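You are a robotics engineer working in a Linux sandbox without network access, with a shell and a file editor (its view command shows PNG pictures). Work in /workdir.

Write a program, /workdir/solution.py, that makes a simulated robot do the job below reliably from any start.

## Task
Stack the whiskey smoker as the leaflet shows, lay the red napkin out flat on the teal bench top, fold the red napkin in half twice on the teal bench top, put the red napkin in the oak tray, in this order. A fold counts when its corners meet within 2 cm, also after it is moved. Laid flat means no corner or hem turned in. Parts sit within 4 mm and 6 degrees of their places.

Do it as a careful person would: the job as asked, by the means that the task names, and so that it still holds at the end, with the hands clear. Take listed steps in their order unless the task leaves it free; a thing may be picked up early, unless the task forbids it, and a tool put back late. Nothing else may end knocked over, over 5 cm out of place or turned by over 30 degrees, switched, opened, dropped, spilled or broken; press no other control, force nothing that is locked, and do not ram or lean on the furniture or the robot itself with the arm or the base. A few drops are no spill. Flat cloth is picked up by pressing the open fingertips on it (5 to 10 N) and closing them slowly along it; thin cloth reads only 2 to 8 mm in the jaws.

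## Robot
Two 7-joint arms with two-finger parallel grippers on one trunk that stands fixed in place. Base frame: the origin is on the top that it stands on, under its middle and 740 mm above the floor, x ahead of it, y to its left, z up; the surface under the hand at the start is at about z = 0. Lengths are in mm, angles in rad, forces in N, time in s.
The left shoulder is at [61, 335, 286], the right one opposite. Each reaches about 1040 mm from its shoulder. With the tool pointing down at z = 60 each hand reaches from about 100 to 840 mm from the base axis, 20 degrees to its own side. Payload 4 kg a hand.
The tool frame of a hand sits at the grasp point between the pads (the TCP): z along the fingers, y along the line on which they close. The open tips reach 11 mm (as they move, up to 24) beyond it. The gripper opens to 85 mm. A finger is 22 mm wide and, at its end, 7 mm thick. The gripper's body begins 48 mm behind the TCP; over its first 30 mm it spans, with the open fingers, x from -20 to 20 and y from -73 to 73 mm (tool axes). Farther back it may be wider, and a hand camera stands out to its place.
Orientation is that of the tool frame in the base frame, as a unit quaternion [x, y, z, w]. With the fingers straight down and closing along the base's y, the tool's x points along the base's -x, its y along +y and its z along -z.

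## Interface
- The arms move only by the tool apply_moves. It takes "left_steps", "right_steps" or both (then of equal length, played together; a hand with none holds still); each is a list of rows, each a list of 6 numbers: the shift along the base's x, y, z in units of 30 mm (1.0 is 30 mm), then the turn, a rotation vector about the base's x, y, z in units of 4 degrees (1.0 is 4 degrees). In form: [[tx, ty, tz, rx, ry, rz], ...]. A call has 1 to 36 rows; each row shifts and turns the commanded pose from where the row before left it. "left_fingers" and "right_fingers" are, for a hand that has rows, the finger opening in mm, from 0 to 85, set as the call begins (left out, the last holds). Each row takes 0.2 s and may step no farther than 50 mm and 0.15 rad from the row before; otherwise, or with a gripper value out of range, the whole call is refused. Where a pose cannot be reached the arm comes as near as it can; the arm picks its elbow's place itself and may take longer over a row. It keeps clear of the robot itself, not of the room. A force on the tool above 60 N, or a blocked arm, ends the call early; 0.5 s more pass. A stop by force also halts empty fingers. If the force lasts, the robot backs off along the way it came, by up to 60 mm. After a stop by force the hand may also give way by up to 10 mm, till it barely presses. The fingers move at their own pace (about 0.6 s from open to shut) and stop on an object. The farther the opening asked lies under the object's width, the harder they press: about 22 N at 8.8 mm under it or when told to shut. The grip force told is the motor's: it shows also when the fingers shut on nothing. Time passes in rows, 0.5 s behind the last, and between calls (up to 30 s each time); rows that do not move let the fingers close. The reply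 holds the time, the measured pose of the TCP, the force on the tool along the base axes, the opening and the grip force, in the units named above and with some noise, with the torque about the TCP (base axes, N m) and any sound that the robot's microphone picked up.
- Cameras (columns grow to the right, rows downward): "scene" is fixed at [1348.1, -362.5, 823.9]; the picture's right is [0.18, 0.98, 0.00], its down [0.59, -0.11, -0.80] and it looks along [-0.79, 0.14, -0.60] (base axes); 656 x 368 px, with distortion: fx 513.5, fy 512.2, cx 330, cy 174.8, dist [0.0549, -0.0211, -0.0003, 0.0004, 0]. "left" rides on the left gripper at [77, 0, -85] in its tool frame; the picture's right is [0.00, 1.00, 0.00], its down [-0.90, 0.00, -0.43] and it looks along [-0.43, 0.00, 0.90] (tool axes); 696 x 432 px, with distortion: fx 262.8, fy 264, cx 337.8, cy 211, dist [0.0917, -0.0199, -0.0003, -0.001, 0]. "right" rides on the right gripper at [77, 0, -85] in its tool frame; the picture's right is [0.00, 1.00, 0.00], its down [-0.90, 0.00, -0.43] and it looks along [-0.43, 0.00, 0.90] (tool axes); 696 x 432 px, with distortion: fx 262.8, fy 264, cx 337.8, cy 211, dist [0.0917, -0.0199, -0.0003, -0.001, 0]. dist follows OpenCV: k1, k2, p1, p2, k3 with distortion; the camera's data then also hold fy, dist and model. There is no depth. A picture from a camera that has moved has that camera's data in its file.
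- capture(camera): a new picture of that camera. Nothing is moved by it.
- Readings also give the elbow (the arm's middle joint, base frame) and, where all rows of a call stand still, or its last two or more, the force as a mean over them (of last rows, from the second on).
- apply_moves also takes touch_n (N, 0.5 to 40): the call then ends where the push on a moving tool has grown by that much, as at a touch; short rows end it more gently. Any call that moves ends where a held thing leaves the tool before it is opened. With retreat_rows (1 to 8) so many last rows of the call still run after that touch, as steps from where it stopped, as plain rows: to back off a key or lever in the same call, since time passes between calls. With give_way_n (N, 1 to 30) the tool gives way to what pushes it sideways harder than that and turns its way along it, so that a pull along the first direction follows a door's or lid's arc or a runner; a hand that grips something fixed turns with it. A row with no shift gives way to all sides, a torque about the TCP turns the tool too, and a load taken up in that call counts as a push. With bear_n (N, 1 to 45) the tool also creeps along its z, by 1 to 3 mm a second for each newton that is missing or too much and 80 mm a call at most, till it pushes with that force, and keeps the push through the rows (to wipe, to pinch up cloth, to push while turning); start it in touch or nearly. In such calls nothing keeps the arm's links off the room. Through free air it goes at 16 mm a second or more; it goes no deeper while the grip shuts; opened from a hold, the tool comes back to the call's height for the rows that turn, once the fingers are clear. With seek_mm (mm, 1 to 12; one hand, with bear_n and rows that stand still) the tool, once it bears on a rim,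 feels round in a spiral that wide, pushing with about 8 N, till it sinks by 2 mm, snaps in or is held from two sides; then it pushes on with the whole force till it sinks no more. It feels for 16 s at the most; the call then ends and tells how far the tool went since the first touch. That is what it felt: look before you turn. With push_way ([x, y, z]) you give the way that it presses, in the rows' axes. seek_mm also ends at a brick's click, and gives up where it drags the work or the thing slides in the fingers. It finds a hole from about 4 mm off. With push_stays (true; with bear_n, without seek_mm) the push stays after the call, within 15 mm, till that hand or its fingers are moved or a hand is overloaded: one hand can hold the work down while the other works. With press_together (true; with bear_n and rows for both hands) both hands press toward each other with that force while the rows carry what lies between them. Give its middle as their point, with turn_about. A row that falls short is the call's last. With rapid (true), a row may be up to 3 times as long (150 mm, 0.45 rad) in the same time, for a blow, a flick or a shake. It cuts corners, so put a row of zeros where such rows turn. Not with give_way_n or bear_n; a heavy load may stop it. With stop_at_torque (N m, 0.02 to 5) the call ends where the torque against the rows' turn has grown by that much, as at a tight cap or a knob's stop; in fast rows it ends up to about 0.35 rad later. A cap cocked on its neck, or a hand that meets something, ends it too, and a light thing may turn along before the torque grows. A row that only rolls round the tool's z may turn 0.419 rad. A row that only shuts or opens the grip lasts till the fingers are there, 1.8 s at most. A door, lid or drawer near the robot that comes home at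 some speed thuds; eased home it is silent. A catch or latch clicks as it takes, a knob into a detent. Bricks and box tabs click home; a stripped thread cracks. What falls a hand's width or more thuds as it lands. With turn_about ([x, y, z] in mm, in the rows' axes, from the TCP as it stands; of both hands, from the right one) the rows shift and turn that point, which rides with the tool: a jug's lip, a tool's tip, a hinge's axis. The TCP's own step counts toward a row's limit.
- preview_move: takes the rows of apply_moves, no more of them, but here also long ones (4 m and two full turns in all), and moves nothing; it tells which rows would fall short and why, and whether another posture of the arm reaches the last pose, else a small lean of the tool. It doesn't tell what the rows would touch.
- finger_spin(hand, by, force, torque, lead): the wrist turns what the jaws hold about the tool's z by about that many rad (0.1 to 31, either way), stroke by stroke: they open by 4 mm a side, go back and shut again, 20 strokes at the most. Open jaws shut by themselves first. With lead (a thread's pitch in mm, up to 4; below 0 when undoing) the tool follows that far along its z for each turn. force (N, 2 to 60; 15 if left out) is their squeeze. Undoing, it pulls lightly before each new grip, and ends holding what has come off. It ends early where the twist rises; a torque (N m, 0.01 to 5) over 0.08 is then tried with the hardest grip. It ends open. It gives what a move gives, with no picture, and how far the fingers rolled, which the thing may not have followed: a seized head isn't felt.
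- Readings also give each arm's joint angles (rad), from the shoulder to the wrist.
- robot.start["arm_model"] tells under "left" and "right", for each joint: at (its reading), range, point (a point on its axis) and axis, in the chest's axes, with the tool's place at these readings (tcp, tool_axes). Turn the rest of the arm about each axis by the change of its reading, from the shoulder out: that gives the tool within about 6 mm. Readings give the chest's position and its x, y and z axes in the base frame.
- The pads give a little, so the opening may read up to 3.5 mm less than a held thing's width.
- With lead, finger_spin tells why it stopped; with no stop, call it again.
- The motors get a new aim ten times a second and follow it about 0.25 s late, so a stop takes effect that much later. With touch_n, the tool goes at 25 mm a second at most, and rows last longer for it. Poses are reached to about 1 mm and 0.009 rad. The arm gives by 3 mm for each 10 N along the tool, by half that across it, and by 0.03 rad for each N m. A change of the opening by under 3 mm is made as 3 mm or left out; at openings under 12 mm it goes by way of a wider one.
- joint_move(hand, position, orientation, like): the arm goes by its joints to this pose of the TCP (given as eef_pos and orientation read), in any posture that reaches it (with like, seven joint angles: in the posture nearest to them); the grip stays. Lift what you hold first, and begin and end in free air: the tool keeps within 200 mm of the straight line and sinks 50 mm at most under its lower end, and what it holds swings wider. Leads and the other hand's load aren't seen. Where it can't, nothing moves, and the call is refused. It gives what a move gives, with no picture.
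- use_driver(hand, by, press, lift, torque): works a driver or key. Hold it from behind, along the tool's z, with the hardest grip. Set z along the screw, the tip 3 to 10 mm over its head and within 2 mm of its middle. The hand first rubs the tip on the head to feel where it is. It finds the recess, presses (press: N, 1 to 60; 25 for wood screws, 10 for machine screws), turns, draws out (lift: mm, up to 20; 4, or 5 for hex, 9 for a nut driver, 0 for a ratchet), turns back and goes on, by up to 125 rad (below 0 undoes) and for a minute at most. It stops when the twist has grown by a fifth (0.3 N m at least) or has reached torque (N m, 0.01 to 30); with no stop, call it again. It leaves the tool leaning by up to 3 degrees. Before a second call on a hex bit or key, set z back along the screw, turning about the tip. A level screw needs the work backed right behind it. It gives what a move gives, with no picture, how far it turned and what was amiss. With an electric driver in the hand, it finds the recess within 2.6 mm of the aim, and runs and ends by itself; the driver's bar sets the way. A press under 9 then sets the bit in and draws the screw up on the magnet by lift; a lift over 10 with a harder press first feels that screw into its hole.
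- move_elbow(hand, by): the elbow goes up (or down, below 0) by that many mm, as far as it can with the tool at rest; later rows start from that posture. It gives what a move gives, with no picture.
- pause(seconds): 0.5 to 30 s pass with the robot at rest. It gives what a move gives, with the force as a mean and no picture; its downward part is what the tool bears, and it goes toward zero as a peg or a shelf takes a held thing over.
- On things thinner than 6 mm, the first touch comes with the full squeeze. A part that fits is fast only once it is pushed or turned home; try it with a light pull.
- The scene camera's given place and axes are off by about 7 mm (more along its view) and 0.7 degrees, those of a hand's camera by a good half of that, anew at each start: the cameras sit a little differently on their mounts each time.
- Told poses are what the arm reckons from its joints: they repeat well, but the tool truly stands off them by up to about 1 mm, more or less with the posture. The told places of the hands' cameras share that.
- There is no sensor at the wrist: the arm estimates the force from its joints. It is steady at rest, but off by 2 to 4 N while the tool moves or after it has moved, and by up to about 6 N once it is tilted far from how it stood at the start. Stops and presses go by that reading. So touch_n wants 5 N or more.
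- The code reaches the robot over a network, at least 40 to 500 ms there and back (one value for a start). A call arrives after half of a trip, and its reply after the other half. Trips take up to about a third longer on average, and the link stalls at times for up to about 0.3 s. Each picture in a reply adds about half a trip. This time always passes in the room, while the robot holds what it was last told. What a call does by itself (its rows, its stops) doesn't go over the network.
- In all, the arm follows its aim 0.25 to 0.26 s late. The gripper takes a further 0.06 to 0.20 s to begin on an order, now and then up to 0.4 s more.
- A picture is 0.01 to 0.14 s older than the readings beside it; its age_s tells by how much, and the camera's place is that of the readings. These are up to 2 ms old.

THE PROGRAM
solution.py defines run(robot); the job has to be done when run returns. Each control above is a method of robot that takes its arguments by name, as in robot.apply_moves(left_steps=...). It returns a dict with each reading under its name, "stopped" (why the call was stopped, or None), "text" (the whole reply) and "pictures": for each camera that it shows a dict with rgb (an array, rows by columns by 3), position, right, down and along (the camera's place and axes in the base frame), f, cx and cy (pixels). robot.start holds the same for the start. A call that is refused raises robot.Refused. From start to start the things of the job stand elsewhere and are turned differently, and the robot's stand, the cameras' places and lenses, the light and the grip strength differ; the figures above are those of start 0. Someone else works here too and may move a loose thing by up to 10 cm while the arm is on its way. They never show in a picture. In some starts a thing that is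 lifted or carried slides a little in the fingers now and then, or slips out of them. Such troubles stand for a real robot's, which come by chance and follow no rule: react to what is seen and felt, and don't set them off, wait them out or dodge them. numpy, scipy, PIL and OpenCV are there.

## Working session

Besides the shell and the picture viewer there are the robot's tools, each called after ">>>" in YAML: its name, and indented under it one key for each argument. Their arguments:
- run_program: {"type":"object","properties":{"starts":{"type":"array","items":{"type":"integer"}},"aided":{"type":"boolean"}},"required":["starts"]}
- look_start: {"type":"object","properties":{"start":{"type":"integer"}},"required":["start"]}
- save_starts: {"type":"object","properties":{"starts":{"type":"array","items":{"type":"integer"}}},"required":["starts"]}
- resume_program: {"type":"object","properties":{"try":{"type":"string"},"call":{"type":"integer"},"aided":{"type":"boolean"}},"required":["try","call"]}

Start 0 reads:
time: 0.0
left_eef_pos: [540.6, 54.3, 281.9]
left_orientation: [0.0, 1.0, 0.0, 0.0]
left_ft_force: [0.0, 0.0, 0.0]
left_ft_torque: [0.0, 0.0, 0.0]
left_width: 85.0
left_gripper_force: 0.0
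left_joint angles: [0.211, 0.698, -0.668, 1.063, 0.41, 1.503, 2.356]
left_elbow: [323.1, 280.1, 611.0]
right_eef_pos: [465.1, -539.6, 291.5]
right_orientation: [0.0, 1.0, 0.0, 0.0]
right_ft_force: [0.0, 0.0, 0.0]
right_ft_torque: [0.0, 0.0, 0.0]
right_width: 85.0
right_gripper_force: 0.1
right_joint angles: [-0.052, 0.403, 0.641, 1.47, -0.243, 1.349, -2.435]
right_elbow: [227.9, -345.0, 670.8]
chest position: [-0.0, -0.2, 285.9]
chest axes: [[1.0, 0.0, 0.0], [0.0, 1.0, 0.0], [0.0, 0.0, 1.0]]
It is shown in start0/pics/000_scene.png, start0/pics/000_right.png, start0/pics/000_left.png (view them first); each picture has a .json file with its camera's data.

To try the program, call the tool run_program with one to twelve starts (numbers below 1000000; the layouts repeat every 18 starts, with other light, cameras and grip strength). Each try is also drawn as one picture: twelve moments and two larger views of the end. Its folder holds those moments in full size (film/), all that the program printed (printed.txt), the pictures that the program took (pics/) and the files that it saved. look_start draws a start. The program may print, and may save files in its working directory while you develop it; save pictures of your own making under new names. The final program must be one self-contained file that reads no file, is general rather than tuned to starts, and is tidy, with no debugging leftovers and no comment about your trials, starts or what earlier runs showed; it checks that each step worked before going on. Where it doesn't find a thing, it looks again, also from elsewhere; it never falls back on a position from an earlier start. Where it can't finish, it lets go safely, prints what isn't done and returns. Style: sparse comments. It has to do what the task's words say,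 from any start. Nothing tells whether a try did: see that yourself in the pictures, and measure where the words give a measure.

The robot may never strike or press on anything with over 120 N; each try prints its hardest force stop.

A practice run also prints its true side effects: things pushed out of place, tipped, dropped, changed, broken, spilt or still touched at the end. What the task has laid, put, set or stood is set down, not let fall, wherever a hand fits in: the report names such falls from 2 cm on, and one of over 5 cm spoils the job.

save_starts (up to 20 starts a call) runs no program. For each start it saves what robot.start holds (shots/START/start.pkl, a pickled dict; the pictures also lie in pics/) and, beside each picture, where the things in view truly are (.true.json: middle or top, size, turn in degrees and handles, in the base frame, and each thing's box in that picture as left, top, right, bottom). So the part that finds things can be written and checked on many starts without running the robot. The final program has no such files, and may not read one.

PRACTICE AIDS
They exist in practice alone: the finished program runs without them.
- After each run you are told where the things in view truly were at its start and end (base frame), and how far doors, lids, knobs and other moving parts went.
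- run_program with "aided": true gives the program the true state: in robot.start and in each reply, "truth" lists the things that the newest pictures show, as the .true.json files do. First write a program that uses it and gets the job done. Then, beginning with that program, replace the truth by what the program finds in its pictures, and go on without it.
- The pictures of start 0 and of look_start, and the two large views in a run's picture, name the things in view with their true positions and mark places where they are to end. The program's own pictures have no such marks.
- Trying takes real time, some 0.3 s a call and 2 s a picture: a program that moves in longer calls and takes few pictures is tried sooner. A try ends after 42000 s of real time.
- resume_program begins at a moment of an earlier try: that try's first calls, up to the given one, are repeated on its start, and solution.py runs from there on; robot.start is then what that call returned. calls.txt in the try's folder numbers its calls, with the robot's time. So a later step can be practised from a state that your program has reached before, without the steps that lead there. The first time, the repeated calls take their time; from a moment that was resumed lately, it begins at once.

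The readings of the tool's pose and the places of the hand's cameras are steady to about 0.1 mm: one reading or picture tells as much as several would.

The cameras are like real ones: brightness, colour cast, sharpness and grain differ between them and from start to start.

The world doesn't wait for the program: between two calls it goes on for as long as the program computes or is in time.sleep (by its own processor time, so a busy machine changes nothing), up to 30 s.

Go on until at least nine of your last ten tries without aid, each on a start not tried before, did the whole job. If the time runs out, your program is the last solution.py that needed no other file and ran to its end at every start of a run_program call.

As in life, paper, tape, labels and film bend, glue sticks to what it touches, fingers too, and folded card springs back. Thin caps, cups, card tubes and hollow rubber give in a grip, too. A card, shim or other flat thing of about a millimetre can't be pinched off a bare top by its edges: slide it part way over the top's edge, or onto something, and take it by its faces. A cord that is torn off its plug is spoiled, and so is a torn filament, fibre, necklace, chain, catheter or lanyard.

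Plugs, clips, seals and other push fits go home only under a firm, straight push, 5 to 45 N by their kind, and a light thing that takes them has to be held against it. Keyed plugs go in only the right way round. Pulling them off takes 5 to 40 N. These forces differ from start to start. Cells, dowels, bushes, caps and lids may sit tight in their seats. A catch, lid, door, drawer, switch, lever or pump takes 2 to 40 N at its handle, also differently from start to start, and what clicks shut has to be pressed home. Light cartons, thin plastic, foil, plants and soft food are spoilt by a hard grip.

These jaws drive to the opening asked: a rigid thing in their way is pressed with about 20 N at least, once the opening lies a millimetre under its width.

```bash
cd /workdir; ls -laR . | head -50; cat start0/pics/*.json; nproc; free -g; python3 -c "import sys, numpy, scipy, cv2, PIL; print(sys.version, numpy.__version__, scipy.__version__, cv2.__version__)"
```

```text
.:
total 16
drwxr-xr-x  4 agent agent 4096 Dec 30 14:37 .
drwxr-xr-x 22 root  root  4096 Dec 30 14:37 ..
drwxr-xr-x  2 agent agent 4096 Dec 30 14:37 pics
drwxr-xr-x  3 agent agent 4096 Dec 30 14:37 start0

./pics:
total 8
drwxr-xr-x 2 agent agent 4096 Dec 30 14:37 .
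drwxr-xr-x 4 agent agent 4096 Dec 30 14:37 ..

./start0:
total 12
drwxr-xr-x 3 agent agent 4096 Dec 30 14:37 .
drwxr-xr-x 4 agent agent 4096 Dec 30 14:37 ..
drwxr-xr-x 2 agent agent 4096 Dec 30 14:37 pics

./start0/pics:
total 1320
drwxr-xr-x 2 agent agent   4096 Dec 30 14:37 .
drwxr-xr-x 3 agent agent   4096 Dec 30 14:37 ..
-rw-r--r-- 1 agent agent    272 Jan  1  1970 000_left.json
-rw-r--r-- 1 agent agent 438967 Jan  1  1970 000_left.png
-rw-r--r-- 1 agent agent    273 Jan  1  1970 000_right.json
-rw-r--r-- 1 agent agent 488189 Jan  1  1970 000_right.png
-rw-r--r-- 1 agent agent    275 Jan  1  1970 000_scene.json
-rw-r--r-- 1 agent agent 396840 Jan  1  1970 000_scene.png
{"position": [463.1, 54.0, 366.4], "right": [-0.0013, 1.0, -0.0015], "down": [0.9028, 0.0018, 0.4299], "along": [0.4299, -0.0007, -0.9028], "f": 262.8, "cx": 337.8, "cy": 211.0, "fy": 264.0, "dist": [0.0917, -0.0199, -0.0003, -0.001, 0], "model": "radial", "age_s": 0.039}{"position": [388.1, -539.4, 375.4], "right": [-0.0011, 1.0, -0.0017], "down": [0.9025, 0.0017, 0.4307], "along": [0.4307, -0.0011, -0.9025], "f": 262.8, "cx": 337.8, "cy": 211.0, "fy": 264.0, "dist": [0.0917, -0.0199, -0.0003, -0.001, 0], "model": "radial", "age_s": 0.02}{"position": [1348.1, -362.5, 823.9], "right": [0.1788, 0.9839, 0.0], "down": [0.5892, -0.1071, -0.8008], "along": [-0.7879, 0.1432, -0.5989], "f": 513.5, "cx": 330.0, "cy": 174.8, "fy": 512.2, "dist": [0.0549, -0.0211, -0.0003, 0.0004, 0], "model": "radial", "age_s": 0.022}2
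               total        used        free      shared  buff/cache   available
Mem:               3           0           3           0           0           3
Swap:              0           0           0
3.13.15 (main, Aug  5 2026, 12:25:43) [GCC 15.3.0] 2.3.5 1.16.1 4.12.0
```

View /workdir/start0/pics/000_scene.png

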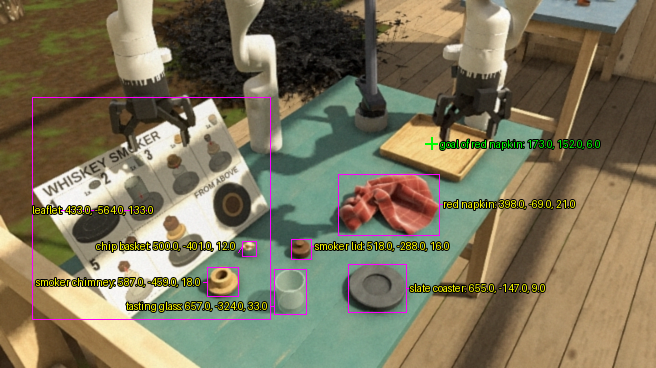

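View /workdir/start0/pics/000_right.png

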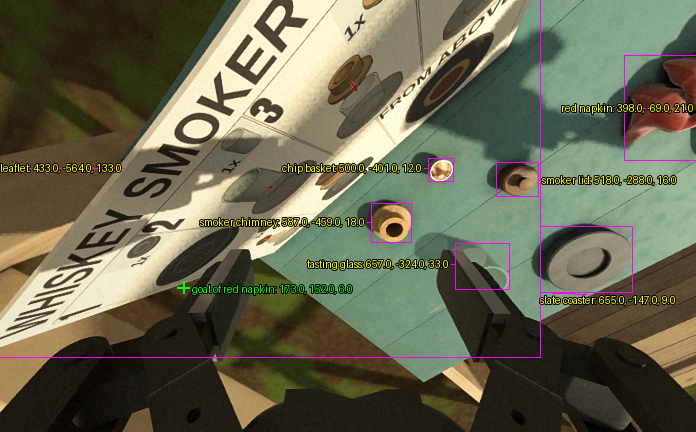

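View /workdir/start0/pics/000_left.png

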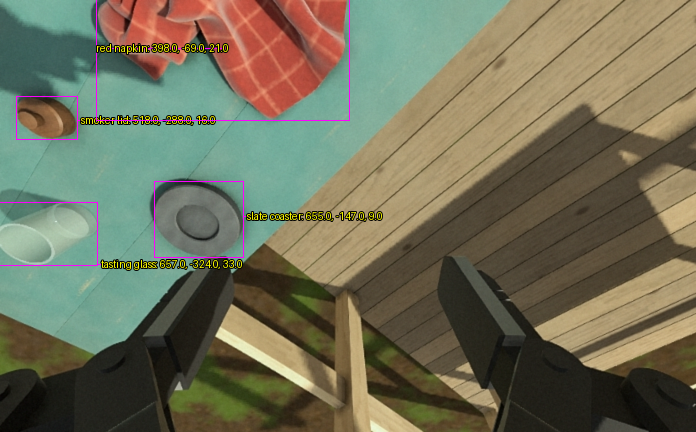

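>>> save_starts:
  starts: [0,1,2,3,4,5,6,7,8,9,10,11,12,13,14,15,16,17]

```text
shots/0: start.pkl, pics/000_scene.true.json, pics/000_right.true.json, pics/000_left.true.json
shots/1: start.pkl, pics/000_scene.true.json, pics/000_right.true.json, pics/000_left.true.json
shots/2: start.pkl, pics/000_scene.true.json, pics/000_right.true.json, pics/000_left.true.json
shots/3: start.pkl, pics/000_scene.true.json, pics/000_right.true.json, pics/000_left.true.json
shots/4: start.pkl, pics/000_scene.true.json, pics/000_right.true.json, pics/000_left.true.json
shots/5: start.pkl, pics/000_scene.true.json, pics/000_right.true.json, pics/000_left.true.json
shots/6: start.pkl, pics/000_scene.true.json, pics/000_right.true.json, pics/000_left.true.json
shots/7: start.pkl, pics/000_scene.true.json, pics/000_right.true.json, pics/000_left.true.json
shots/8: start.pkl, pics/000_scene.true.json, pics/000_right.true.json, pics/000_left.true.json
shots/9: start.pkl, pics/000_scene.true.json, pics/000_right.true.json, pics/000_left.true.json
shots/10: start.pkl, pics/000_scene.true.json, pics/000_right.true.json, pics/000_left.true.json
shots/11: start.pkl, pics/000_scene.true.json, pics/000_right.true.json, pics/000_left.true.json
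shots/12: start.pkl, pics/000_scene.true.json, pics/000_right.true.json, pics/000_left.true.json
shots/13: start.pkl, pics/000_scene.true.json, pics/000_right.true.json, pics/000_left.true.json
shots/14: start.pkl, pics/000_scene.true.json, pics/000_right.true.json, pics/000_left.true.json
shots/15: start.pkl, pics/000_scene.true.json, pics/000_right.true.json, pics/000_left.true.json
shots/16: start.pkl, pics/000_scene.true.json, pics/000_right.true.json, pics/000_left.true.json
shots/17: start.pkl, pics/000_scene.true.json, pics/000_right.true.json, pics/000_left.true.json
```

```bash
cd /workdir; ls -R shots/0; cat shots/0/pics/000_scene.true.json; python3 -c "
import pickle
d=pickle.load(open('shots/0/start.pkl','rb'))
for k,v in d.items():
    if k=='pictures':
        for c,p in v.items():
            print(c,{a:(b if a!='rgb' else b.shape) for a,b in p.items()})
    else: print(k,repr(v))
"
```

```text
shots/0:
pics
start.pkl

shots/0/pics:
000_left.json
000_left.png
000_left.true.json
000_right.json
000_right.png
000_right.true.json
000_scene.json
000_scene.png
000_scene.true.json
{"time_s": 0.0, "things": [{"name": "slate coaster", "centre": [655.0, -147.0, 9.0], "size": [116.0, 116.0, 18.0], "yaw": 132.0, "tilt": 0, "foot_top_z": [0.0, 18.0], "box": [348, 264, 406, 312]}, {"name": "tasting glass", "centre": [657.0, -324.0, 33.0], "size": [59.0, 59.0, 66.0], "yaw": 142.0, "tilt": 0, "foot_top_z": [0.0, 66.0], "box": [274, 269, 306, 314]}, {"name": "smoker chimney", "centre": [587.0, -459.0, 18.0], "size": [62.0, 62.0, 36.0], "yaw": 145.0, "tilt": 0, "foot_top_z": [0.0, 36.0], "box": [207, 267, 238, 296]}, {"name": "chip basket", "centre": [500.0, -401.0, 12.0], "size": [30.0, 30.0, 24.0], "yaw": 111.0, "tilt": 0, "foot_top_z": [0.0, 24.0], "box": [242, 241, 256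, 256]}, {"name": "smoker lid", "centre": [518.0, -288.0, 16.0], "size": [44.0, 44.0, 32.0], "yaw": 101.0, "tilt": 0, "foot_top_z": [0.0, 32.0], "box": [291, 239, 311, 259]}, {"name": "red napkin", "centre": [398.0, -69.0, 21.0], "corners": [[381.0, -166.0, 5.0], [474.0, -159.0, 1.0], [453.0, 55.0, 24.0], [321.0, 53.0, 1.0]], "top_z": 62.0, "own_corners": [[453.0, -134.0, 1.0], [340.0, -124.0, 1.0], [337.0, 47.0, 1.0], [497.0, -27.0, 1.0]], "lies_open": 0.31, "box": [338, 174, 439, 235]}, {"name": "teal bench top", "top": [318.0, -177.0, 0.0], "size": [1180.0, 680.0], "yaw": 135.0}, {"name": "tray", "top": [173.0, 152.0, 6.0], "size": [233.0, 233.0], "yaw": 135.0}, {"name": "leaflet", "centre": [433.0, -564.0, 133.0], "size": [420.0, 193.0, 265.0], "yaw": 133.0, "tilt": 0, "foot_top_z": [0.0, 265.0], "box": [32, 97, 270, 319]}]}stopped None
text 'time: 0.0\nleft_eef_pos: [540.6, 54.3, 281.9]\nleft_orientation: [0.0, 1.0, 0.0, 0.0]\nleft_ft_force: [0.0, 0.0, 0.0]\nleft_ft_torque: [0.0, 0.0, 0.0]\nleft_width: 85.0\nleft_gripper_force: 0.0\nleft_joint angles: [0.211, 0.698, -0.668, 1.063, 0.41, 1.503, 2.356]\nleft_elbow: [323.1, 280.1, 611.0]\nright_eef_pos: [465.1, -539.6, 291.5]\nright_orientation: [0.0, 1.0, 0.0, 0.0]\nright_ft_force: [0.0, 0.0, 0.0]\nright_ft_torque: [0.0, 0.0, 0.0]\nright_width: 85.0\nright_gripper_force: 0.1\nright_joint angles: [-0.052, 0.403, 0.641, 1.47, -0.243, 1.349, -2.435]\nright_elbow: [227.9, -345.0, 670.8]\nchest position: [-0.0, -0.2, 285.9]\nchest axes: [[1.0, 0.0, 0.0], [0.0, 1.0, 0.0], [0.0, 0.0, 1.0]]'
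time 0.0
left_eef_pos [540.6, 54.3, 281.9]
left_orientation [0.0, 1.0, 0.0, 0.0]
left_ft_force [0.0, 0.0, 0.0]
left_ft_torque [0.0, 0.0, 0.0]
left_width 85.0
left_gripper_force 0.0
left_joint angles [0.211, 0.698, -0.668, 1.063, 0.41, 1.503, 2.356]
left_elbow [323.1, 280.1, 611.0]
right_eef_pos [465.1, -539.6, 291.5]
right_orientation [0.0, 1.0, 0.0, 0.0]
right_ft_force [0.0, 0.0, 0.0]
right_ft_torque [0.0, 0.0, 0.0]
right_width 85.0
right_gripper_force 0.1
right_joint angles [-0.052, 0.403, 0.641, 1.47, -0.243, 1.349, -2.435]
right_elbow [227.9, -345.0, 670.8]
chest position [-0.0, -0.2, 285.9]
chest axes [[1.0, 0.0, 0.0], [0.0, 1.0, 0.0], [0.0, 0.0, 1.0]]
scene {'position': array([1348.1, -362.5,  823.9]), 'right': array([0.1788, 0.9839, 0.    ]), 'down': array([ 0.5892, -0.1071, -0.8008]), 'along': array([-0.7879,  0.1432, -0.5989]), 'f': 513.5, 'cx': 330.0, 'cy': 174.8, 'fy': 512.2, 'dist': array([ 0.0549, -0.0211, -0.0003,  0.0004,  0.    ]), 'model': 'radial', 'age_s': 0.022, 'rgb': (368, 656, 3)}
right {'position': array([ 388.1, -539.4,  375.4]), 'right': array([-0.0011,  1.    , -0.0017]), 'down': array([0.9025, 0.0017, 0.4307]), 'along': array([ 0.4307, -0.0011, -0.9025]), 'f': 262.8, 'cx': 337.8, 'cy': 211.0, 'fy': 264.0, 'dist': array([ 0.0917, -0.0199, -0.0003, -0.001 ,  0.    ]), 'model': 'radial', 'age_s': 0.02, 'rgb': (432, 696, 3)}
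left {'position': array([463.1,  54. , 366.4]), 'right': array([-0.0013,  1.    , -0.0015]), 'down': array([0.9028, 0.0018, 0.4299]), 'along': array([ 4.299e-01, -7.000e-04, -9.028e-01]), 'f': 262.8, 'cx': 337.8, 'cy': 211.0, 'fy': 264.0, 'dist': array([ 0.0917, -0.0199, -0.0003, -0.001 ,  0.    ]), 'model': 'radial', 'age_s': 0.039, 'rgb': (432, 696, 3)}
arm_model {'left': {'at': [0.21118, 0.69866, -0.66829, 1.06256, 0.4105, 1.50203, 2.35654], 'range': [[-3.05433, 3.05433], [-2.19911, 2.19911], [-3.05433, 3.05433], [0.03491, 2.53073], [-3.05433, 3.05433], [-2.04204, 2.04204], [-3.05433, 3.05433]], 'point': [[60.0, 330.0, -128.3], [61.1, 335.3, 0.0], [194.8, 313.1, 161.1], [323.1, 280.5, 324.7], [466.2, 129.3, 313.0], [540.9, 54.5, 305.8], [540.7, 54.3, 138.3]], 'axis': [[0.0, 0.0, -1.0], [0.2096, 0.9778, 0.0], [0.6289, -0.1348, 0.7657], [0.6284, 0.668, -0.3986], [0.7059, -0.705, -0.0685], [0.7066, 0.7076, -0.0004], [-0.0001, -0.0005, -1.0]], 'slides': [False, False, False, False, False, False, False], 'tcp': [540.7, 54.2, -3.7], 'tool_axes': [[-1.0, -0.0003, 0.0001], [-0.0003, 1.0, -0.0005], [-0.0001, -0.0005, -1.0]]}, 'right': {'at': [-0.05236, 0.40265, 0.63984, 1.46887, -0.24208, 1.34914, -2.43439], 'range': [[-3.05433, 3.05433], [-2.19911, 2.19911], [-3.05433, 3.05433], [0.03491, 2.53073], [-3.05433, 3.05433], [-2.04204, 2.04204], [-3.05433, 3.05433]], 'point': [[60.0, -330.0, -128.3], [59.7, -335.4, 0.0], [141.7, -346.0, 193.6], [227.8, -345.4, 385.6], [386.2, -472.6, 338.5], [464.9, -539.6, 315.3], [465.1, -539.6, 147.8]], 'axis': [[0.0, 0.0, 1.0], [0.0523, 0.9986, 0.0], [-0.3914, 0.0205, -0.92], [0.5906, 0.7723, -0.234], [-0.7419, 0.6337, 0.2191], [0.6494, 0.7604, -0.0002], [-0.0004, 0.0006, 1.0]], 'slides': [False, False, False, False, False, False, False], 'tcp':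 [465.2, -539.6, 5.8], 'tool_axes': [[-1.0, -0.0003, -0.0004], [-0.0003, 1.0, -0.0006], [0.0004, -0.0006, -1.0]]}}
```

```bash
cd /workdir; mkdir -p dev view; cat > dev/mont.py <<'E'
import pickle, numpy as np, cv2, json
ims=[]
for s in range(18):
    d=pickle.load(open(f'shots/{s}/start.pkl','rb'))
    im=d['pictures']['scene']['rgb'][:,:,::-1].copy()
    cv2.putText(im,str(s),(5,20),0,0.7,(0,255,255),2)
    ims.append(im)
    t=json.load(open(f'shots/{s}/pics/000_scene.true.json'))
    print(s,d['left_eef_pos'],d['right_eef_pos'],d['pictures']['scene']['position'],d['chest position'],im.shape)
    for x in t['things']:
        print('   ',{k:v for k,v in x.items() if k not in('box','tilt','foot_top_z','corners')})
for k in range(3):
    a=ims[k*6:k*6+6]
    cv2.imwrite(f'view/m{k}.png',np.vstack([np.hstack(a[i:i+2]) for i in (0,2,4)]))
E
python3 dev/mont.py
```

```text
0 [540.6, 54.3, 281.9] [465.1, -539.6, 291.5] [1348.1 -362.5  823.9] [-0.0, -0.2, 285.9] (368, 656, 3)
    {'name': 'slate coaster', 'centre': [655.0, -147.0, 9.0], 'size': [116.0, 116.0, 18.0], 'yaw': 132.0}
    {'name': 'tasting glass', 'centre': [657.0, -324.0, 33.0], 'size': [59.0, 59.0, 66.0], 'yaw': 142.0}
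    {'name': 'smoker chimney', 'centre': [587.0, -459.0, 18.0], 'size': [62.0, 62.0, 36.0], 'yaw': 145.0}
    {'name': 'chip basket', 'centre': [500.0, -401.0, 12.0], 'size': [30.0, 30.0, 24.0], 'yaw': 111.0}
    {'name': 'smoker lid', 'centre': [518.0, -288.0, 16.0], 'size': [44.0, 44.0, 32.0], 'yaw': 101.0}
    {'name': 'red napkin', 'centre': [398.0, -69.0, 21.0], 'top_z': 62.0, 'own_corners': [[453.0, -134.0, 1.0], [340.0, -124.0, 1.0], [337.0, 47.0, 1.0], [497.0, -27.0, 1.0]], 'lies_open': 0.31}
    {'name': 'teal bench top', 'top': [318.0, -177.0, 0.0], 'size': [1180.0, 680.0], 'yaw': 135.0}
    {'name': 'tray', 'top': [173.0, 152.0, 6.0], 'size': [233.0, 233.0], 'yaw': 135.0}
    {'name': 'leaflet', 'centre': [433.0, -564.0, 133.0], 'size': [420.0, 193.0, 265.0], 'yaw': 133.0}
1 [458.6, 35.5, 257.2] [355.0, -291.7, 340.6] [1301.1 -345.   861.2] [-0.2, 0.0, 285.9] (368, 656, 3)
    {'name': 'slate coaster', 'centre': [656.0, -227.0, 9.0], 'size': [116.0, 116.0, 18.0], 'yaw': 155.0}
    {'name': 'tasting glass', 'centre': [729.0, -394.0, 33.0], 'size': [59.0, 59.0, 66.0], 'yaw': 121.0}
    {'name': 'smoker chimney', 'centre': [650.0, -440.0, 18.0], 'size': [62.0, 62.0, 36.0], 'yaw': 133.0}
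    {'name': 'chip basket', 'centre': [570.0, -326.0, 12.0], 'size': [30.0, 30.0, 24.0], 'yaw': 152.0}
    {'name': 'smoker lid', 'centre': [516.0, -246.0, 16.0], 'size': [44.0, 44.0, 32.0], 'yaw': 134.0}
    {'name': 'red napkin', 'centre': [398.0, -69.0, 21.0], 'top_z': 62.0, 'own_corners': [[453.0, -134.0, 1.0], [340.0, -124.0, 1.0], [337.0, 47.0, 1.0], [497.0, -27.0, 1.0]], 'lies_open': 0.31}
    {'name': 'teal bench top', 'top': [318.0, -177.0, 0.0], 'size': [1180.0, 680.0], 'yaw': 135.0}
    {'name': 'tray', 'top': [173.0, 152.0, 6.0], 'size': [233.0, 233.0], 'yaw': 135.0}
    {'name': 'leaflet', 'centre': [406.0, -484.0, 133.0], 'size': [420.0, 193.0, 265.0], 'yaw': 150.0}
    {'name': 'oak tray', 'centre': [173.0, 152.0, 13.0], 'size': [245.0, 245.0, 25.0], 'yaw': 135.0}
2 [543.3, 8.2, 316.5] [513.7, -452.6, 267.5] [1272.5 -189.9  876.4] [0.1, -0.0, 285.7] (368, 656, 3)
    {'name': 'slate coaster', 'centre': [586.0, -248.0, 9.0], 'size': [116.0, 116.0, 18.0], 'yaw': 144.0}
    {'name': 'tasting glass', 'centre': [740.0, -219.0, 33.0], 'size': [59.0, 59.0, 66.0], 'yaw': 102.0}
    {'name': 'smoker chimney', 'centre': [705.0, -340.0, 18.0], 'size': [62.0, 62.0, 36.0], 'yaw': 163.0}
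    {'name': 'chip basket', 'centre': [564.0, -416.0, 12.0], 'size': [30.0, 30.0, 24.0], 'yaw': 151.0}
    {'name': 'smoker lid', 'centre': [467.0, -295.0, 16.0], 'size': [44.0, 44.0, 32.0], 'yaw': 140.0}
    {'name': 'red napkin', 'centre': [398.0, -69.0, 21.0], 'top_z': 62.0, 'own_corners': [[453.0, -134.0, 1.0], [340.0, -124.0, 1.0], [337.0, 47.0, 1.0], [497.0, -27.0, 1.0]], 'lies_open': 0.31}
    {'name': 'teal bench top', 'top': [318.0, -177.0, 0.0], 'size': [1180.0, 680.0], 'yaw': 135.0}
    {'name': 'tray', 'top': [173.0, 152.0, 6.0], 'size': [233.0, 233.0], 'yaw': 135.0}
    {'name': 'leaflet', 'centre': [442.0, -504.0, 133.0], 'size': [420.0, 193.0, 265.0], 'yaw': 134.0}
3 [542.3, -33.0, 322.0] [415.9, -423.5, 285.2] [1502.1 -477.4 1102.6] [0.0, 0.1, 285.9] (368, 656, 3)
    {'name': 'slate coaster', 'centre': [594.0, -215.0, 9.0], 'size': [116.0, 116.0, 18.0], 'yaw': 125.0}
    {'name': 'tasting glass', 'centre': [728.0, -304.0, 33.0], 'size': [59.0, 59.0, 66.0], 'yaw': 160.0}
    {'name': 'smoker chimney', 'centre': [594.0, -460.0, 18.0], 'size': [62.0, 62.0, 36.0], 'yaw': 141.0}
    {'name': 'chip basket', 'centre': [562.0, -324.0, 12.0], 'size': [30.0, 30.0, 24.0], 'yaw': 134.0}
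    {'name': 'smoker lid', 'centre': [469.0, -297.0, 16.0], 'size': [44.0, 44.0, 32.0], 'yaw': 124.0}
    {'name': 'red napkin', 'centre': [398.0, -69.0, 21.0], 'top_z': 62.0, 'own_corners': [[453.0, -134.0, 1.0], [340.0, -124.0, 1.0], [337.0, 47.0, 1.0], [497.0, -27.0, 1.0]], 'lies_open': 0.31}
    {'name': 'teal bench top', 'top': [318.0, -177.0, 0.0], 'size': [1180.0, 680.0], 'yaw': 135.0}
    {'name': 'tray', 'top': [173.0, 152.0, 6.0], 'size': [233.0, 233.0], 'yaw': 135.0}
    {'name': 'leaflet', 'centre': [454.0, -549.0, 133.0], 'size': [420.0, 193.0, 265.0], 'yaw': 138.0}
4 [543.3, -7.1, 283.6] [528.5, -450.4, 280.3] [ 691.8  151.9 1294.6] [-0.1, -0.1, 285.8] (368, 656, 3)
    {'name': 'slate coaster', 'centre': [608.0, -103.0, 9.0], 'size': [116.0, 116.0, 18.0], 'yaw': 152.0}
    {'name': 'tasting glass', 'centre': [677.0, -320.0, 33.0], 'size': [59.0, 59.0, 66.0], 'yaw': 103.0}
    {'name': 'smoker chimney', 'centre': [632.0, -406.0, 18.0], 'size': [62.0, 62.0, 36.0], 'yaw': 133.0}
    {'name': 'chip basket', 'centre': [544.0, -330.0, 12.0], 'size': [30.0, 30.0, 24.0], 'yaw': 156.0}
    {'name': 'smoker lid', 'centre': [520.0, -261.0, 16.0], 'size': [44.0, 44.0, 32.0], 'yaw': 128.0}
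    {'name': 'red napkin', 'centre': [398.0, -69.0, 21.0], 'top_z': 62.0, 'own_corners': [[453.0, -134.0, 1.0], [340.0, -124.0, 1.0], [337.0, 47.0, 1.0], [497.0, -27.0, 1.0]], 'lies_open': 0.31}
    {'name': 'teal bench top', 'top': [318.0, -177.0, 0.0], 'size': [1180.0, 680.0], 'yaw': 135.0}
    {'name': 'tray', 'top': [173.0, 152.0, 6.0], 'size': [233.0, 233.0], 'yaw': 135.0}
    {'name': 'leaflet', 'centre': [463.0, -500.0, 133.0], 'size': [420.0, 193.0, 265.0], 'yaw': 138.0}
5 [459.1, 22.6, 245.7] [511.7, -495.7, 270.8] [1213.3 -581.5  828.3] [-0.0, -0.1, 285.9] (368, 656, 3)
    {'name': 'slate coaster', 'centre': [605.0, -286.0, 9.0], 'size': [116.0, 116.0, 18.0], 'yaw': 135.0}
    {'name': 'tasting glass', 'centre': [713.0, -185.0, 33.0], 'size': [59.0, 59.0, 66.0], 'yaw': 155.0}
    {'name': 'smoker chimney', 'centre': [722.0, -340.0, 18.0], 'size': [62.0, 62.0, 36.0], 'yaw': 115.0}
    {'name': 'chip basket', 'centre': [506.0, -394.0, 12.0], 'size': [30.0, 30.0, 24.0], 'yaw': 141.0}
    {'name': 'smoker lid', 'centre': [399.0, -268.0, 16.0], 'size': [44.0, 44.0, 32.0], 'yaw': 101.0}
    {'name': 'red napkin', 'centre': [398.0, -69.0, 21.0], 'top_z': 62.0, 'own_corners': [[453.0, -134.0, 1.0], [340.0, -124.0, 1.0], [337.0, 47.0, 1.0], [497.0, -27.0, 1.0]], 'lies_open': 0.31}
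    {'name': 'teal bench top', 'top': [318.0, -177.0, 0.0], 'size': [1180.0, 680.0], 'yaw': 135.0}
    {'name': 'tray', 'top': [173.0, 152.0, 6.0], 'size': [233.0, 233.0], 'yaw': 135.0}
    {'name': 'leaflet', 'centre': [446.0, -565.0, 133.0], 'size': [420.0, 193.0, 265.0], 'yaw': 136.0}
    {'name': 'oak tray', 'centre': [173.0, 152.0, 13.0], 'size': [245.0, 245.0, 25.0], 'yaw': 135.0}
6 [375.1, -5.1, 343.2] [499.6, -503.0, 302.8] [ 620.9  254.6 1267.8] [-0.1, -0.1, 285.7] (368, 656, 3)
    {'name': 'slate coaster', 'centre': [628.0, -165.0, 9.0], 'size': [116.0, 116.0, 18.0], 'yaw': 156.0}
    {'name': 'tasting glass', 'centre': [683.0, -300.0, 33.0], 'size': [59.0, 59.0, 66.0], 'yaw': 114.0}
    {'name': 'smoker chimney', 'centre': [544.0, -460.0, 18.0], 'size': [62.0, 62.0, 36.0], 'yaw': 120.0}
    {'name': 'chip basket', 'centre': [558.0, -264.0, 12.0], 'size': [30.0, 30.0, 24.0], 'yaw': 144.0}
    {'name': 'smoker lid', 'centre': [464.0, -252.0, 16.0], 'size': [44.0, 44.0, 32.0], 'yaw': 141.0}
    {'name': 'red napkin', 'centre': [398.0, -69.0, 21.0], 'top_z': 62.0, 'own_corners': [[453.0, -134.0, 1.0], [340.0, -124.0, 1.0], [337.0, 47.0, 1.0], [497.0, -27.0, 1.0]], 'lies_open': 0.31}
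    {'name': 'teal bench top', 'top': [318.0, -177.0, 0.0], 'size': [1180.0, 680.0], 'yaw': 135.0}
    {'name': 'tray', 'top': [173.0, 152.0, 6.0], 'size': [233.0, 233.0], 'yaw': 135.0}
    {'name': 'leaflet', 'centre': [375.0, -519.0, 133.0], 'size': [420.0, 193.0, 265.0], 'yaw': 133.0}
    {'name': 'oak tray', 'centre': [173.0, 152.0, 13.0], 'size': [245.0, 245.0, 25.0], 'yaw': 135.0}
7 [542.1, 33.5, 314.0] [433.6, -534.4, 286.6] [ 607.8  178.1 1272.8] [0.1, 0.0, 285.9] (368, 656, 3)
    {'name': 'slate coaster', 'centre': [639.0, -242.0, 9.0], 'size': [116.0, 116.0, 18.0], 'yaw': 113.0}
    {'name': 'tasting glass', 'centre': [731.0, -381.0, 33.0], 'size': [59.0, 59.0, 66.0], 'yaw': 100.0}
    {'name': 'smoker chimney', 'centre': [627.0, -449.0, 18.0], 'size': [62.0, 62.0, 36.0], 'yaw': 112.0}
    {'name': 'chip basket', 'centre': [468.0, -405.0, 12.0], 'size': [30.0, 30.0, 24.0], 'yaw': 164.0}
    {'name': 'smoker lid', 'centre': [520.0, -307.0, 16.0], 'size': [44.0, 44.0, 32.0], 'yaw': 143.0}
    {'name': 'red napkin', 'centre': [398.0, -69.0, 21.0], 'top_z': 62.0, 'own_corners': [[453.0, -134.0, 1.0], [340.0, -124.0, 1.0], [337.0, 47.0, 1.0], [497.0, -27.0, 1.0]], 'lies_open': 0.31}
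    {'name': 'teal bench top', 'top': [318.0, -177.0, 0.0], 'size': [1180.0, 680.0], 'yaw': 135.0}
    {'name': 'tray', 'top': [173.0, 152.0, 6.0], 'size': [233.0, 233.0], 'yaw': 135.0}
    {'name': 'leaflet', 'centre': [423.0, -569.0, 133.0], 'size': [420.0, 193.0, 265.0], 'yaw': 132.0}
8 [543.6, -6.2, 318.6] [490.2, -569.0, 276.0] [1260.6 -350.9  909.4] [0.1, 0.0, 286.0] (368, 656, 3)
    {'name': 'slate coaster', 'centre': [615.0, -169.0, 9.0], 'size': [116.0, 116.0, 18.0], 'yaw': 105.0}
    {'name': 'tasting glass', 'centre': [660.0, -326.0, 33.0], 'size': [59.0, 59.0, 66.0], 'yaw': 145.0}
    {'name': 'smoker chimney', 'centre': [619.0, -434.0, 18.0], 'size': [62.0, 62.0, 36.0], 'yaw': 102.0}
    {'name': 'chip basket', 'centre': [572.0, -353.0, 12.0], 'size': [30.0, 30.0, 24.0], 'yaw': 145.0}
    {'name': 'smoker lid', 'centre': [507.0, -329.0, 16.0], 'size': [44.0, 44.0, 32.0], 'yaw': 115.0}
    {'name': 'red napkin', 'centre': [398.0, -69.0, 21.0], 'top_z': 62.0, 'own_corners': [[453.0, -134.0, 1.0], [340.0, -124.0, 1.0], [337.0, 47.0, 1.0], [497.0, -27.0, 1.0]], 'lies_open': 0.31}
    {'name': 'teal bench top', 'top': [318.0, -177.0, 0.0], 'size': [1180.0, 680.0], 'yaw': 135.0}
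    {'name': 'tray', 'top': [173.0, 152.0, 6.0], 'size': [233.0, 233.0], 'yaw': 135.0}
    {'name': 'leaflet', 'centre': [452.0, -515.0, 133.0], 'size': [420.0, 193.0, 265.0], 'yaw': 131.0}
9 [538.4, 72.8, 309.6] [555.4, -438.4, 255.5] [1064.6 -482.9 1064.6] [-0.1, 0.0, 285.8] (368, 656, 3)
    {'name': 'slate coaster', 'centre': [608.0, -182.0, 9.0], 'size': [116.0, 116.0, 18.0], 'yaw': 149.0}
    {'name': 'tasting glass', 'centre': [710.0, -270.0, 33.0], 'size': [59.0, 59.0, 66.0], 'yaw': 125.0}
    {'name': 'smoker chimney', 'centre': [676.0, -435.0, 18.0], 'size': [62.0, 62.0, 36.0], 'yaw': 150.0}
    {'name': 'chip basket', 'centre': [588.0, -384.0, 12.0], 'size': [30.0, 30.0, 24.0], 'yaw': 102.0}
    {'name': 'smoker lid', 'centre': [518.0, -325.0, 16.0], 'size': [44.0, 44.0, 32.0], 'yaw': 137.0}
    {'name': 'red napkin', 'centre': [398.0, -69.0, 21.0], 'top_z': 62.0, 'own_corners': [[453.0, -134.0, 1.0], [340.0, -124.0, 1.0], [337.0, 47.0, 1.0], [497.0, -27.0, 1.0]], 'lies_open': 0.31}
    {'name': 'teal bench top', 'top': [318.0, -177.0, 0.0], 'size': [1180.0, 680.0], 'yaw': 135.0}
    {'name': 'tray', 'top': [173.0, 152.0, 6.0], 'size': [233.0, 233.0], 'yaw': 135.0}
    {'name': 'leaflet', 'centre': [444.0, -537.0, 133.0], 'size': [420.0, 193.0, 265.0], 'yaw': 119.0}
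10 [536.9, 85.5, 297.4] [431.1, -330.5, 269.2] [1057.  -414.8 1083.8] [-0.0, -0.1, 285.7] (368, 656, 3)
    {'name': 'slate coaster', 'centre': [613.0, -176.0, 9.0], 'size': [116.0, 116.0, 18.0], 'yaw': 108.0}
    {'name': 'tasting glass', 'centre': [786.0, -241.0, 33.0], 'size': [59.0, 59.0, 66.0], 'yaw': 147.0}
    {'name': 'smoker chimney', 'centre': [659.0, -411.0, 18.0], 'size': [62.0, 62.0, 36.0], 'yaw': 167.0}
    {'name': 'chip basket', 'centre': [532.0, -369.0, 12.0], 'size': [30.0, 30.0, 24.0], 'yaw': 110.0}
    {'name': 'smoker lid', 'centre': [495.0, -277.0, 16.0], 'size': [44.0, 44.0, 32.0], 'yaw': 148.0}
    {'name': 'red napkin', 'centre': [398.0, -69.0, 21.0], 'top_z': 62.0, 'own_corners': [[453.0, -134.0, 1.0], [340.0, -124.0, 1.0], [337.0, 47.0, 1.0], [497.0, -27.0, 1.0]], 'lies_open': 0.31}
    {'name': 'teal bench top', 'top': [318.0, -177.0, 0.0], 'size': [1180.0, 680.0], 'yaw': 135.0}
    {'name': 'tray', 'top': [173.0, 152.0, 6.0], 'size': [233.0, 233.0], 'yaw': 135.0}
    {'name': 'leaflet', 'centre': [440.0, -507.0, 133.0], 'size': [420.0, 193.0, 265.0], 'yaw': 127.0}
11 [538.6, 73.5, 331.0] [475.6, -408.5, 262.1] [ 761.9   36.  1261. ] [-0.0, 0.0, 285.8] (368, 656, 3)
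    {'name': 'slate coaster', 'centre': [629.0, -223.0, 9.0], 'size': [116.0, 116.0, 18.0], 'yaw': 116.0}
    {'name': 'tasting glass', 'centre': [745.0, -310.0, 33.0], 'size': [59.0, 59.0, 66.0], 'yaw': 147.0}
    {'name': 'smoker chimney', 'centre': [664.0, -400.0, 18.0], 'size': [62.0, 62.0, 36.0], 'yaw': 123.0}
    {'name': 'chip basket', 'centre': [547.0, -320.0, 12.0], 'size': [30.0, 30.0, 24.0], 'yaw': 129.0}
    {'name': 'smoker lid', 'centre': [460.0, -311.0, 16.0], 'size': [44.0, 44.0, 32.0], 'yaw': 138.0}
    {'name': 'red napkin', 'centre': [398.0, -69.0, 21.0], 'top_z': 62.0, 'own_corners': [[453.0, -134.0, 1.0], [340.0, -124.0, 1.0], [337.0, 47.0, 1.0], [497.0, -27.0, 1.0]], 'lies_open': 0.31}
    {'name': 'teal bench top', 'top': [318.0, -177.0, 0.0], 'size': [1180.0, 680.0], 'yaw': 135.0}
    {'name': 'leaflet', 'centre': [439.0, -551.0, 133.0], 'size': [420.0, 193.0, 265.0], 'yaw': 140.0}
12 [540.3, 52.3, 312.1] [420.3, -465.2, 257.3] [ 661.   108.8 1267.5] [0.0, 0.1, 285.8] (368, 656, 3)
    {'name': 'slate coaster', 'centre': [605.0, -236.0, 9.0], 'size': [116.0, 116.0, 18.0], 'yaw': 110.0}
    {'name': 'tasting glass', 'centre': [753.0, -362.0, 33.0], 'size': [59.0, 59.0, 66.0], 'yaw': 113.0}
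    {'name': 'smoker chimney', 'centre': [635.0, -419.0, 18.0], 'size': [62.0, 62.0, 36.0], 'yaw': 140.0}
    {'name': 'chip basket', 'centre': [549.0, -339.0, 12.0], 'size': [30.0, 30.0, 24.0], 'yaw': 147.0}
    {'name': 'smoker lid', 'centre': [468.0, -308.0, 16.0], 'size': [44.0, 44.0, 32.0], 'yaw': 145.0}
    {'name': 'red napkin', 'centre': [398.0, -69.0, 21.0], 'top_z': 62.0, 'own_corners': [[453.0, -134.0, 1.0], [340.0, -124.0, 1.0], [337.0, 47.0, 1.0], [497.0, -27.0, 1.0]], 'lies_open': 0.31}
    {'name': 'teal bench top', 'top': [318.0, -177.0, 0.0], 'size': [1180.0, 680.0], 'yaw': 135.0}
    {'name': 'leaflet', 'centre': [406.0, -470.0, 133.0], 'size': [420.0, 193.0, 265.0], 'yaw': 140.0}
13 [457.8, 39.8, 248.7] [448.5, -499.5, 329.7] [1274.8 -395.   875.8] [0.1, -0.2, 285.9] (368, 656, 3)
    {'name': 'slate coaster', 'centre': [654.0, -209.0, 9.0], 'size': [116.0, 116.0, 18.0], 'yaw': 117.0}
    {'name': 'tasting glass', 'centre': [738.0, -324.0, 33.0], 'size': [59.0, 59.0, 66.0], 'yaw': 132.0}
    {'name': 'smoker chimney', 'centre': [623.0, -433.0, 18.0], 'size': [62.0, 62.0, 36.0], 'yaw': 155.0}
    {'name': 'chip basket', 'centre': [585.0, -316.0, 12.0], 'size': [30.0, 30.0, 24.0], 'yaw': 120.0}
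    {'name': 'smoker lid', 'centre': [493.0, -397.0, 16.0], 'size': [44.0, 44.0, 32.0], 'yaw': 163.0}
    {'name': 'red napkin', 'centre': [398.0, -69.0, 21.0], 'top_z': 62.0, 'own_corners': [[453.0, -134.0, 1.0], [340.0, -124.0, 1.0], [337.0, 47.0, 1.0], [497.0, -27.0, 1.0]], 'lies_open': 0.31}
    {'name': 'teal bench top', 'top': [318.0, -177.0, 0.0], 'size': [1180.0, 680.0], 'yaw': 135.0}
    {'name': 'tray', 'top': [173.0, 152.0, 6.0], 'size': [233.0, 233.0], 'yaw': 135.0}
    {'name': 'leaflet', 'centre': [433.0, -565.0, 133.0], 'size': [420.0, 193.0, 265.0], 'yaw': 130.0}
    {'name': 'oak tray', 'centre': [173.0, 152.0, 13.0], 'size': [245.0, 245.0, 25.0], 'yaw': 135.0}
14 [542.2, -40.6, 293.7] [467.0, -563.2, 298.4] [ 762.2    7.4 1253.5] [-0.0, -0.1, 285.8] (368, 656, 3)
    {'name': 'slate coaster', 'centre': [576.0, -206.0, 9.0], 'size': [116.0, 116.0, 18.0], 'yaw': 142.0}
    {'name': 'tasting glass', 'centre': [658.0, -335.0, 33.0], 'size': [59.0, 59.0, 66.0], 'yaw': 131.0}
    {'name': 'smoker chimney', 'centre': [486.0, -413.0, 18.0], 'size': [62.0, 62.0, 36.0], 'yaw': 116.0}
    {'name': 'chip basket', 'centre': [397.0, -351.0, 12.0], 'size': [30.0, 30.0, 24.0], 'yaw': 155.0}
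    {'name': 'smoker lid', 'centre': [453.0, -259.0, 16.0], 'size': [44.0, 44.0, 32.0], 'yaw': 112.0}
    {'name': 'red napkin', 'centre': [398.0, -69.0, 21.0], 'top_z': 62.0, 'own_corners': [[453.0, -134.0, 1.0], [340.0, -124.0, 1.0], [337.0, 47.0, 1.0], [497.0, -27.0, 1.0]], 'lies_open': 0.31}
    {'name': 'teal bench top', 'top': [318.0, -177.0, 0.0], 'size': [1180.0, 680.0], 'yaw': 135.0}
    {'name': 'tray', 'top': [173.0, 152.0, 6.0], 'size': [233.0, 233.0], 'yaw': 135.0}
    {'name': 'leaflet', 'centre': [396.0, -550.0, 133.0], 'size': [420.0, 193.0, 265.0], 'yaw': 135.0}
15 [539.9, 62.4, 287.0] [422.4, -463.4, 347.0] [ 770.7  104.6 1270.7] [-0.1, -0.3, 286.0] (368, 656, 3)
    {'name': 'slate coaster', 'centre': [668.0, -196.0, 9.0], 'size': [116.0, 116.0, 18.0], 'yaw': 152.0}
    {'name': 'tasting glass', 'centre': [774.0, -303.0, 33.0], 'size': [59.0, 59.0, 66.0], 'yaw': 160.0}
    {'name': 'smoker chimney', 'centre': [633.0, -416.0, 18.0], 'size': [62.0, 62.0, 36.0], 'yaw': 112.0}
    {'name': 'chip basket', 'centre': [593.0, -317.0, 12.0], 'size': [30.0, 30.0, 24.0], 'yaw': 100.0}
    {'name': 'smoker lid', 'centre': [483.0, -258.0, 16.0], 'size': [44.0, 44.0, 32.0], 'yaw': 136.0}
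    {'name': 'red napkin', 'centre': [398.0, -69.0, 21.0], 'top_z': 62.0, 'own_corners': [[453.0, -134.0, 1.0], [340.0, -124.0, 1.0], [337.0, 47.0, 1.0], [497.0, -27.0, 1.0]], 'lies_open': 0.31}
    {'name': 'teal bench top', 'top': [318.0, -177.0, 0.0], 'size': [1180.0, 680.0], 'yaw': 135.0}
    {'name': 'leaflet', 'centre': [425.0, -526.0, 133.0], 'size': [420.0, 193.0, 265.0], 'yaw': 154.0}
16 [375.6, -17.0, 341.4] [424.1, -452.6, 314.5] [ 542.4  162.7 1314.9] [0.0, 0.1, 285.7] (368, 656, 3)
    {'name': 'slate coaster', 'centre': [662.0, -182.0, 9.0], 'size': [116.0, 116.0, 18.0], 'yaw': 110.0}
    {'name': 'tasting glass', 'centre': [762.0, -348.0, 33.0], 'size': [59.0, 59.0, 66.0], 'yaw': 119.0}
    {'name': 'smoker chimney', 'centre': [638.0, -471.0, 18.0], 'size': [62.0, 62.0, 36.0], 'yaw': 158.0}
    {'name': 'chip basket', 'centre': [429.0, -332.0, 12.0], 'size': [30.0, 30.0, 24.0], 'yaw': 121.0}
    {'name': 'smoker lid', 'centre': [466.0, -236.0, 16.0], 'size': [44.0, 44.0, 32.0], 'yaw': 144.0}
    {'name': 'red napkin', 'centre': [398.0, -69.0, 21.0], 'top_z': 62.0, 'own_corners': [[453.0, -134.0, 1.0], [340.0, -124.0, 1.0], [337.0, 47.0, 1.0], [497.0, -27.0, 1.0]], 'lies_open': 0.31}
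    {'name': 'teal bench top', 'top': [318.0, -177.0, 0.0], 'size': [1180.0, 680.0], 'yaw': 135.0}
    {'name': 'tray', 'top': [173.0, 152.0, 6.0], 'size': [233.0, 233.0], 'yaw': 135.0}
    {'name': 'leaflet', 'centre': [401.0, -543.0, 133.0], 'size': [420.0, 193.0, 265.0], 'yaw': 144.0}
    {'name': 'oak tray', 'centre': [173.0, 152.0, 13.0], 'size': [245.0, 245.0, 25.0], 'yaw': 135.0}
17 [458.9, 31.0, 255.9] [489.9, -415.1, 270.8] [1433.2 -358.7 1267.7] [0.3, -0.1, 285.7] (368, 656, 3)
    {'name': 'slate coaster', 'centre': [623.0, -128.0, 9.0], 'size': [116.0, 116.0, 18.0], 'yaw': 158.0}
    {'name': 'tasting glass', 'centre': [736.0, -229.0, 33.0], 'size': [59.0, 59.0, 66.0], 'yaw': 124.0}
    {'name': 'smoker chimney', 'centre': [683.0, -404.0, 18.0], 'size': [62.0, 62.0, 36.0], 'yaw': 156.0}
    {'name': 'chip basket', 'centre': [641.0, -323.0, 12.0], 'size': [30.0, 30.0, 24.0], 'yaw': 97.0}
    {'name': 'smoker lid', 'centre': [551.0, -269.0, 16.0], 'size': [44.0, 44.0, 32.0], 'yaw': 104.0}
    {'name': 'red napkin', 'centre': [398.0, -69.0, 21.0], 'top_z': 62.0, 'own_corners': [[453.0, -134.0, 1.0], [340.0, -124.0, 1.0], [337.0, 47.0, 1.0], [497.0, -27.0, 1.0]], 'lies_open': 0.31}
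    {'name': 'teal bench top', 'top': [318.0, -177.0, 0.0], 'size': [1180.0, 680.0], 'yaw': 135.0}
    {'name': 'tray', 'top': [173.0, 152.0, 6.0], 'size': [233.0, 233.0], 'yaw': 135.0}
    {'name': 'leaflet', 'centre': [413.0, -463.0, 133.0], 'size': [420.0, 193.0, 265.0], 'yaw': 128.0}
    {'name': 'oak tray', 'centre': [173.0, 152.0, 13.0], 'size': [245.0, 245.0, 25.0], 'yaw': 135.0}
```

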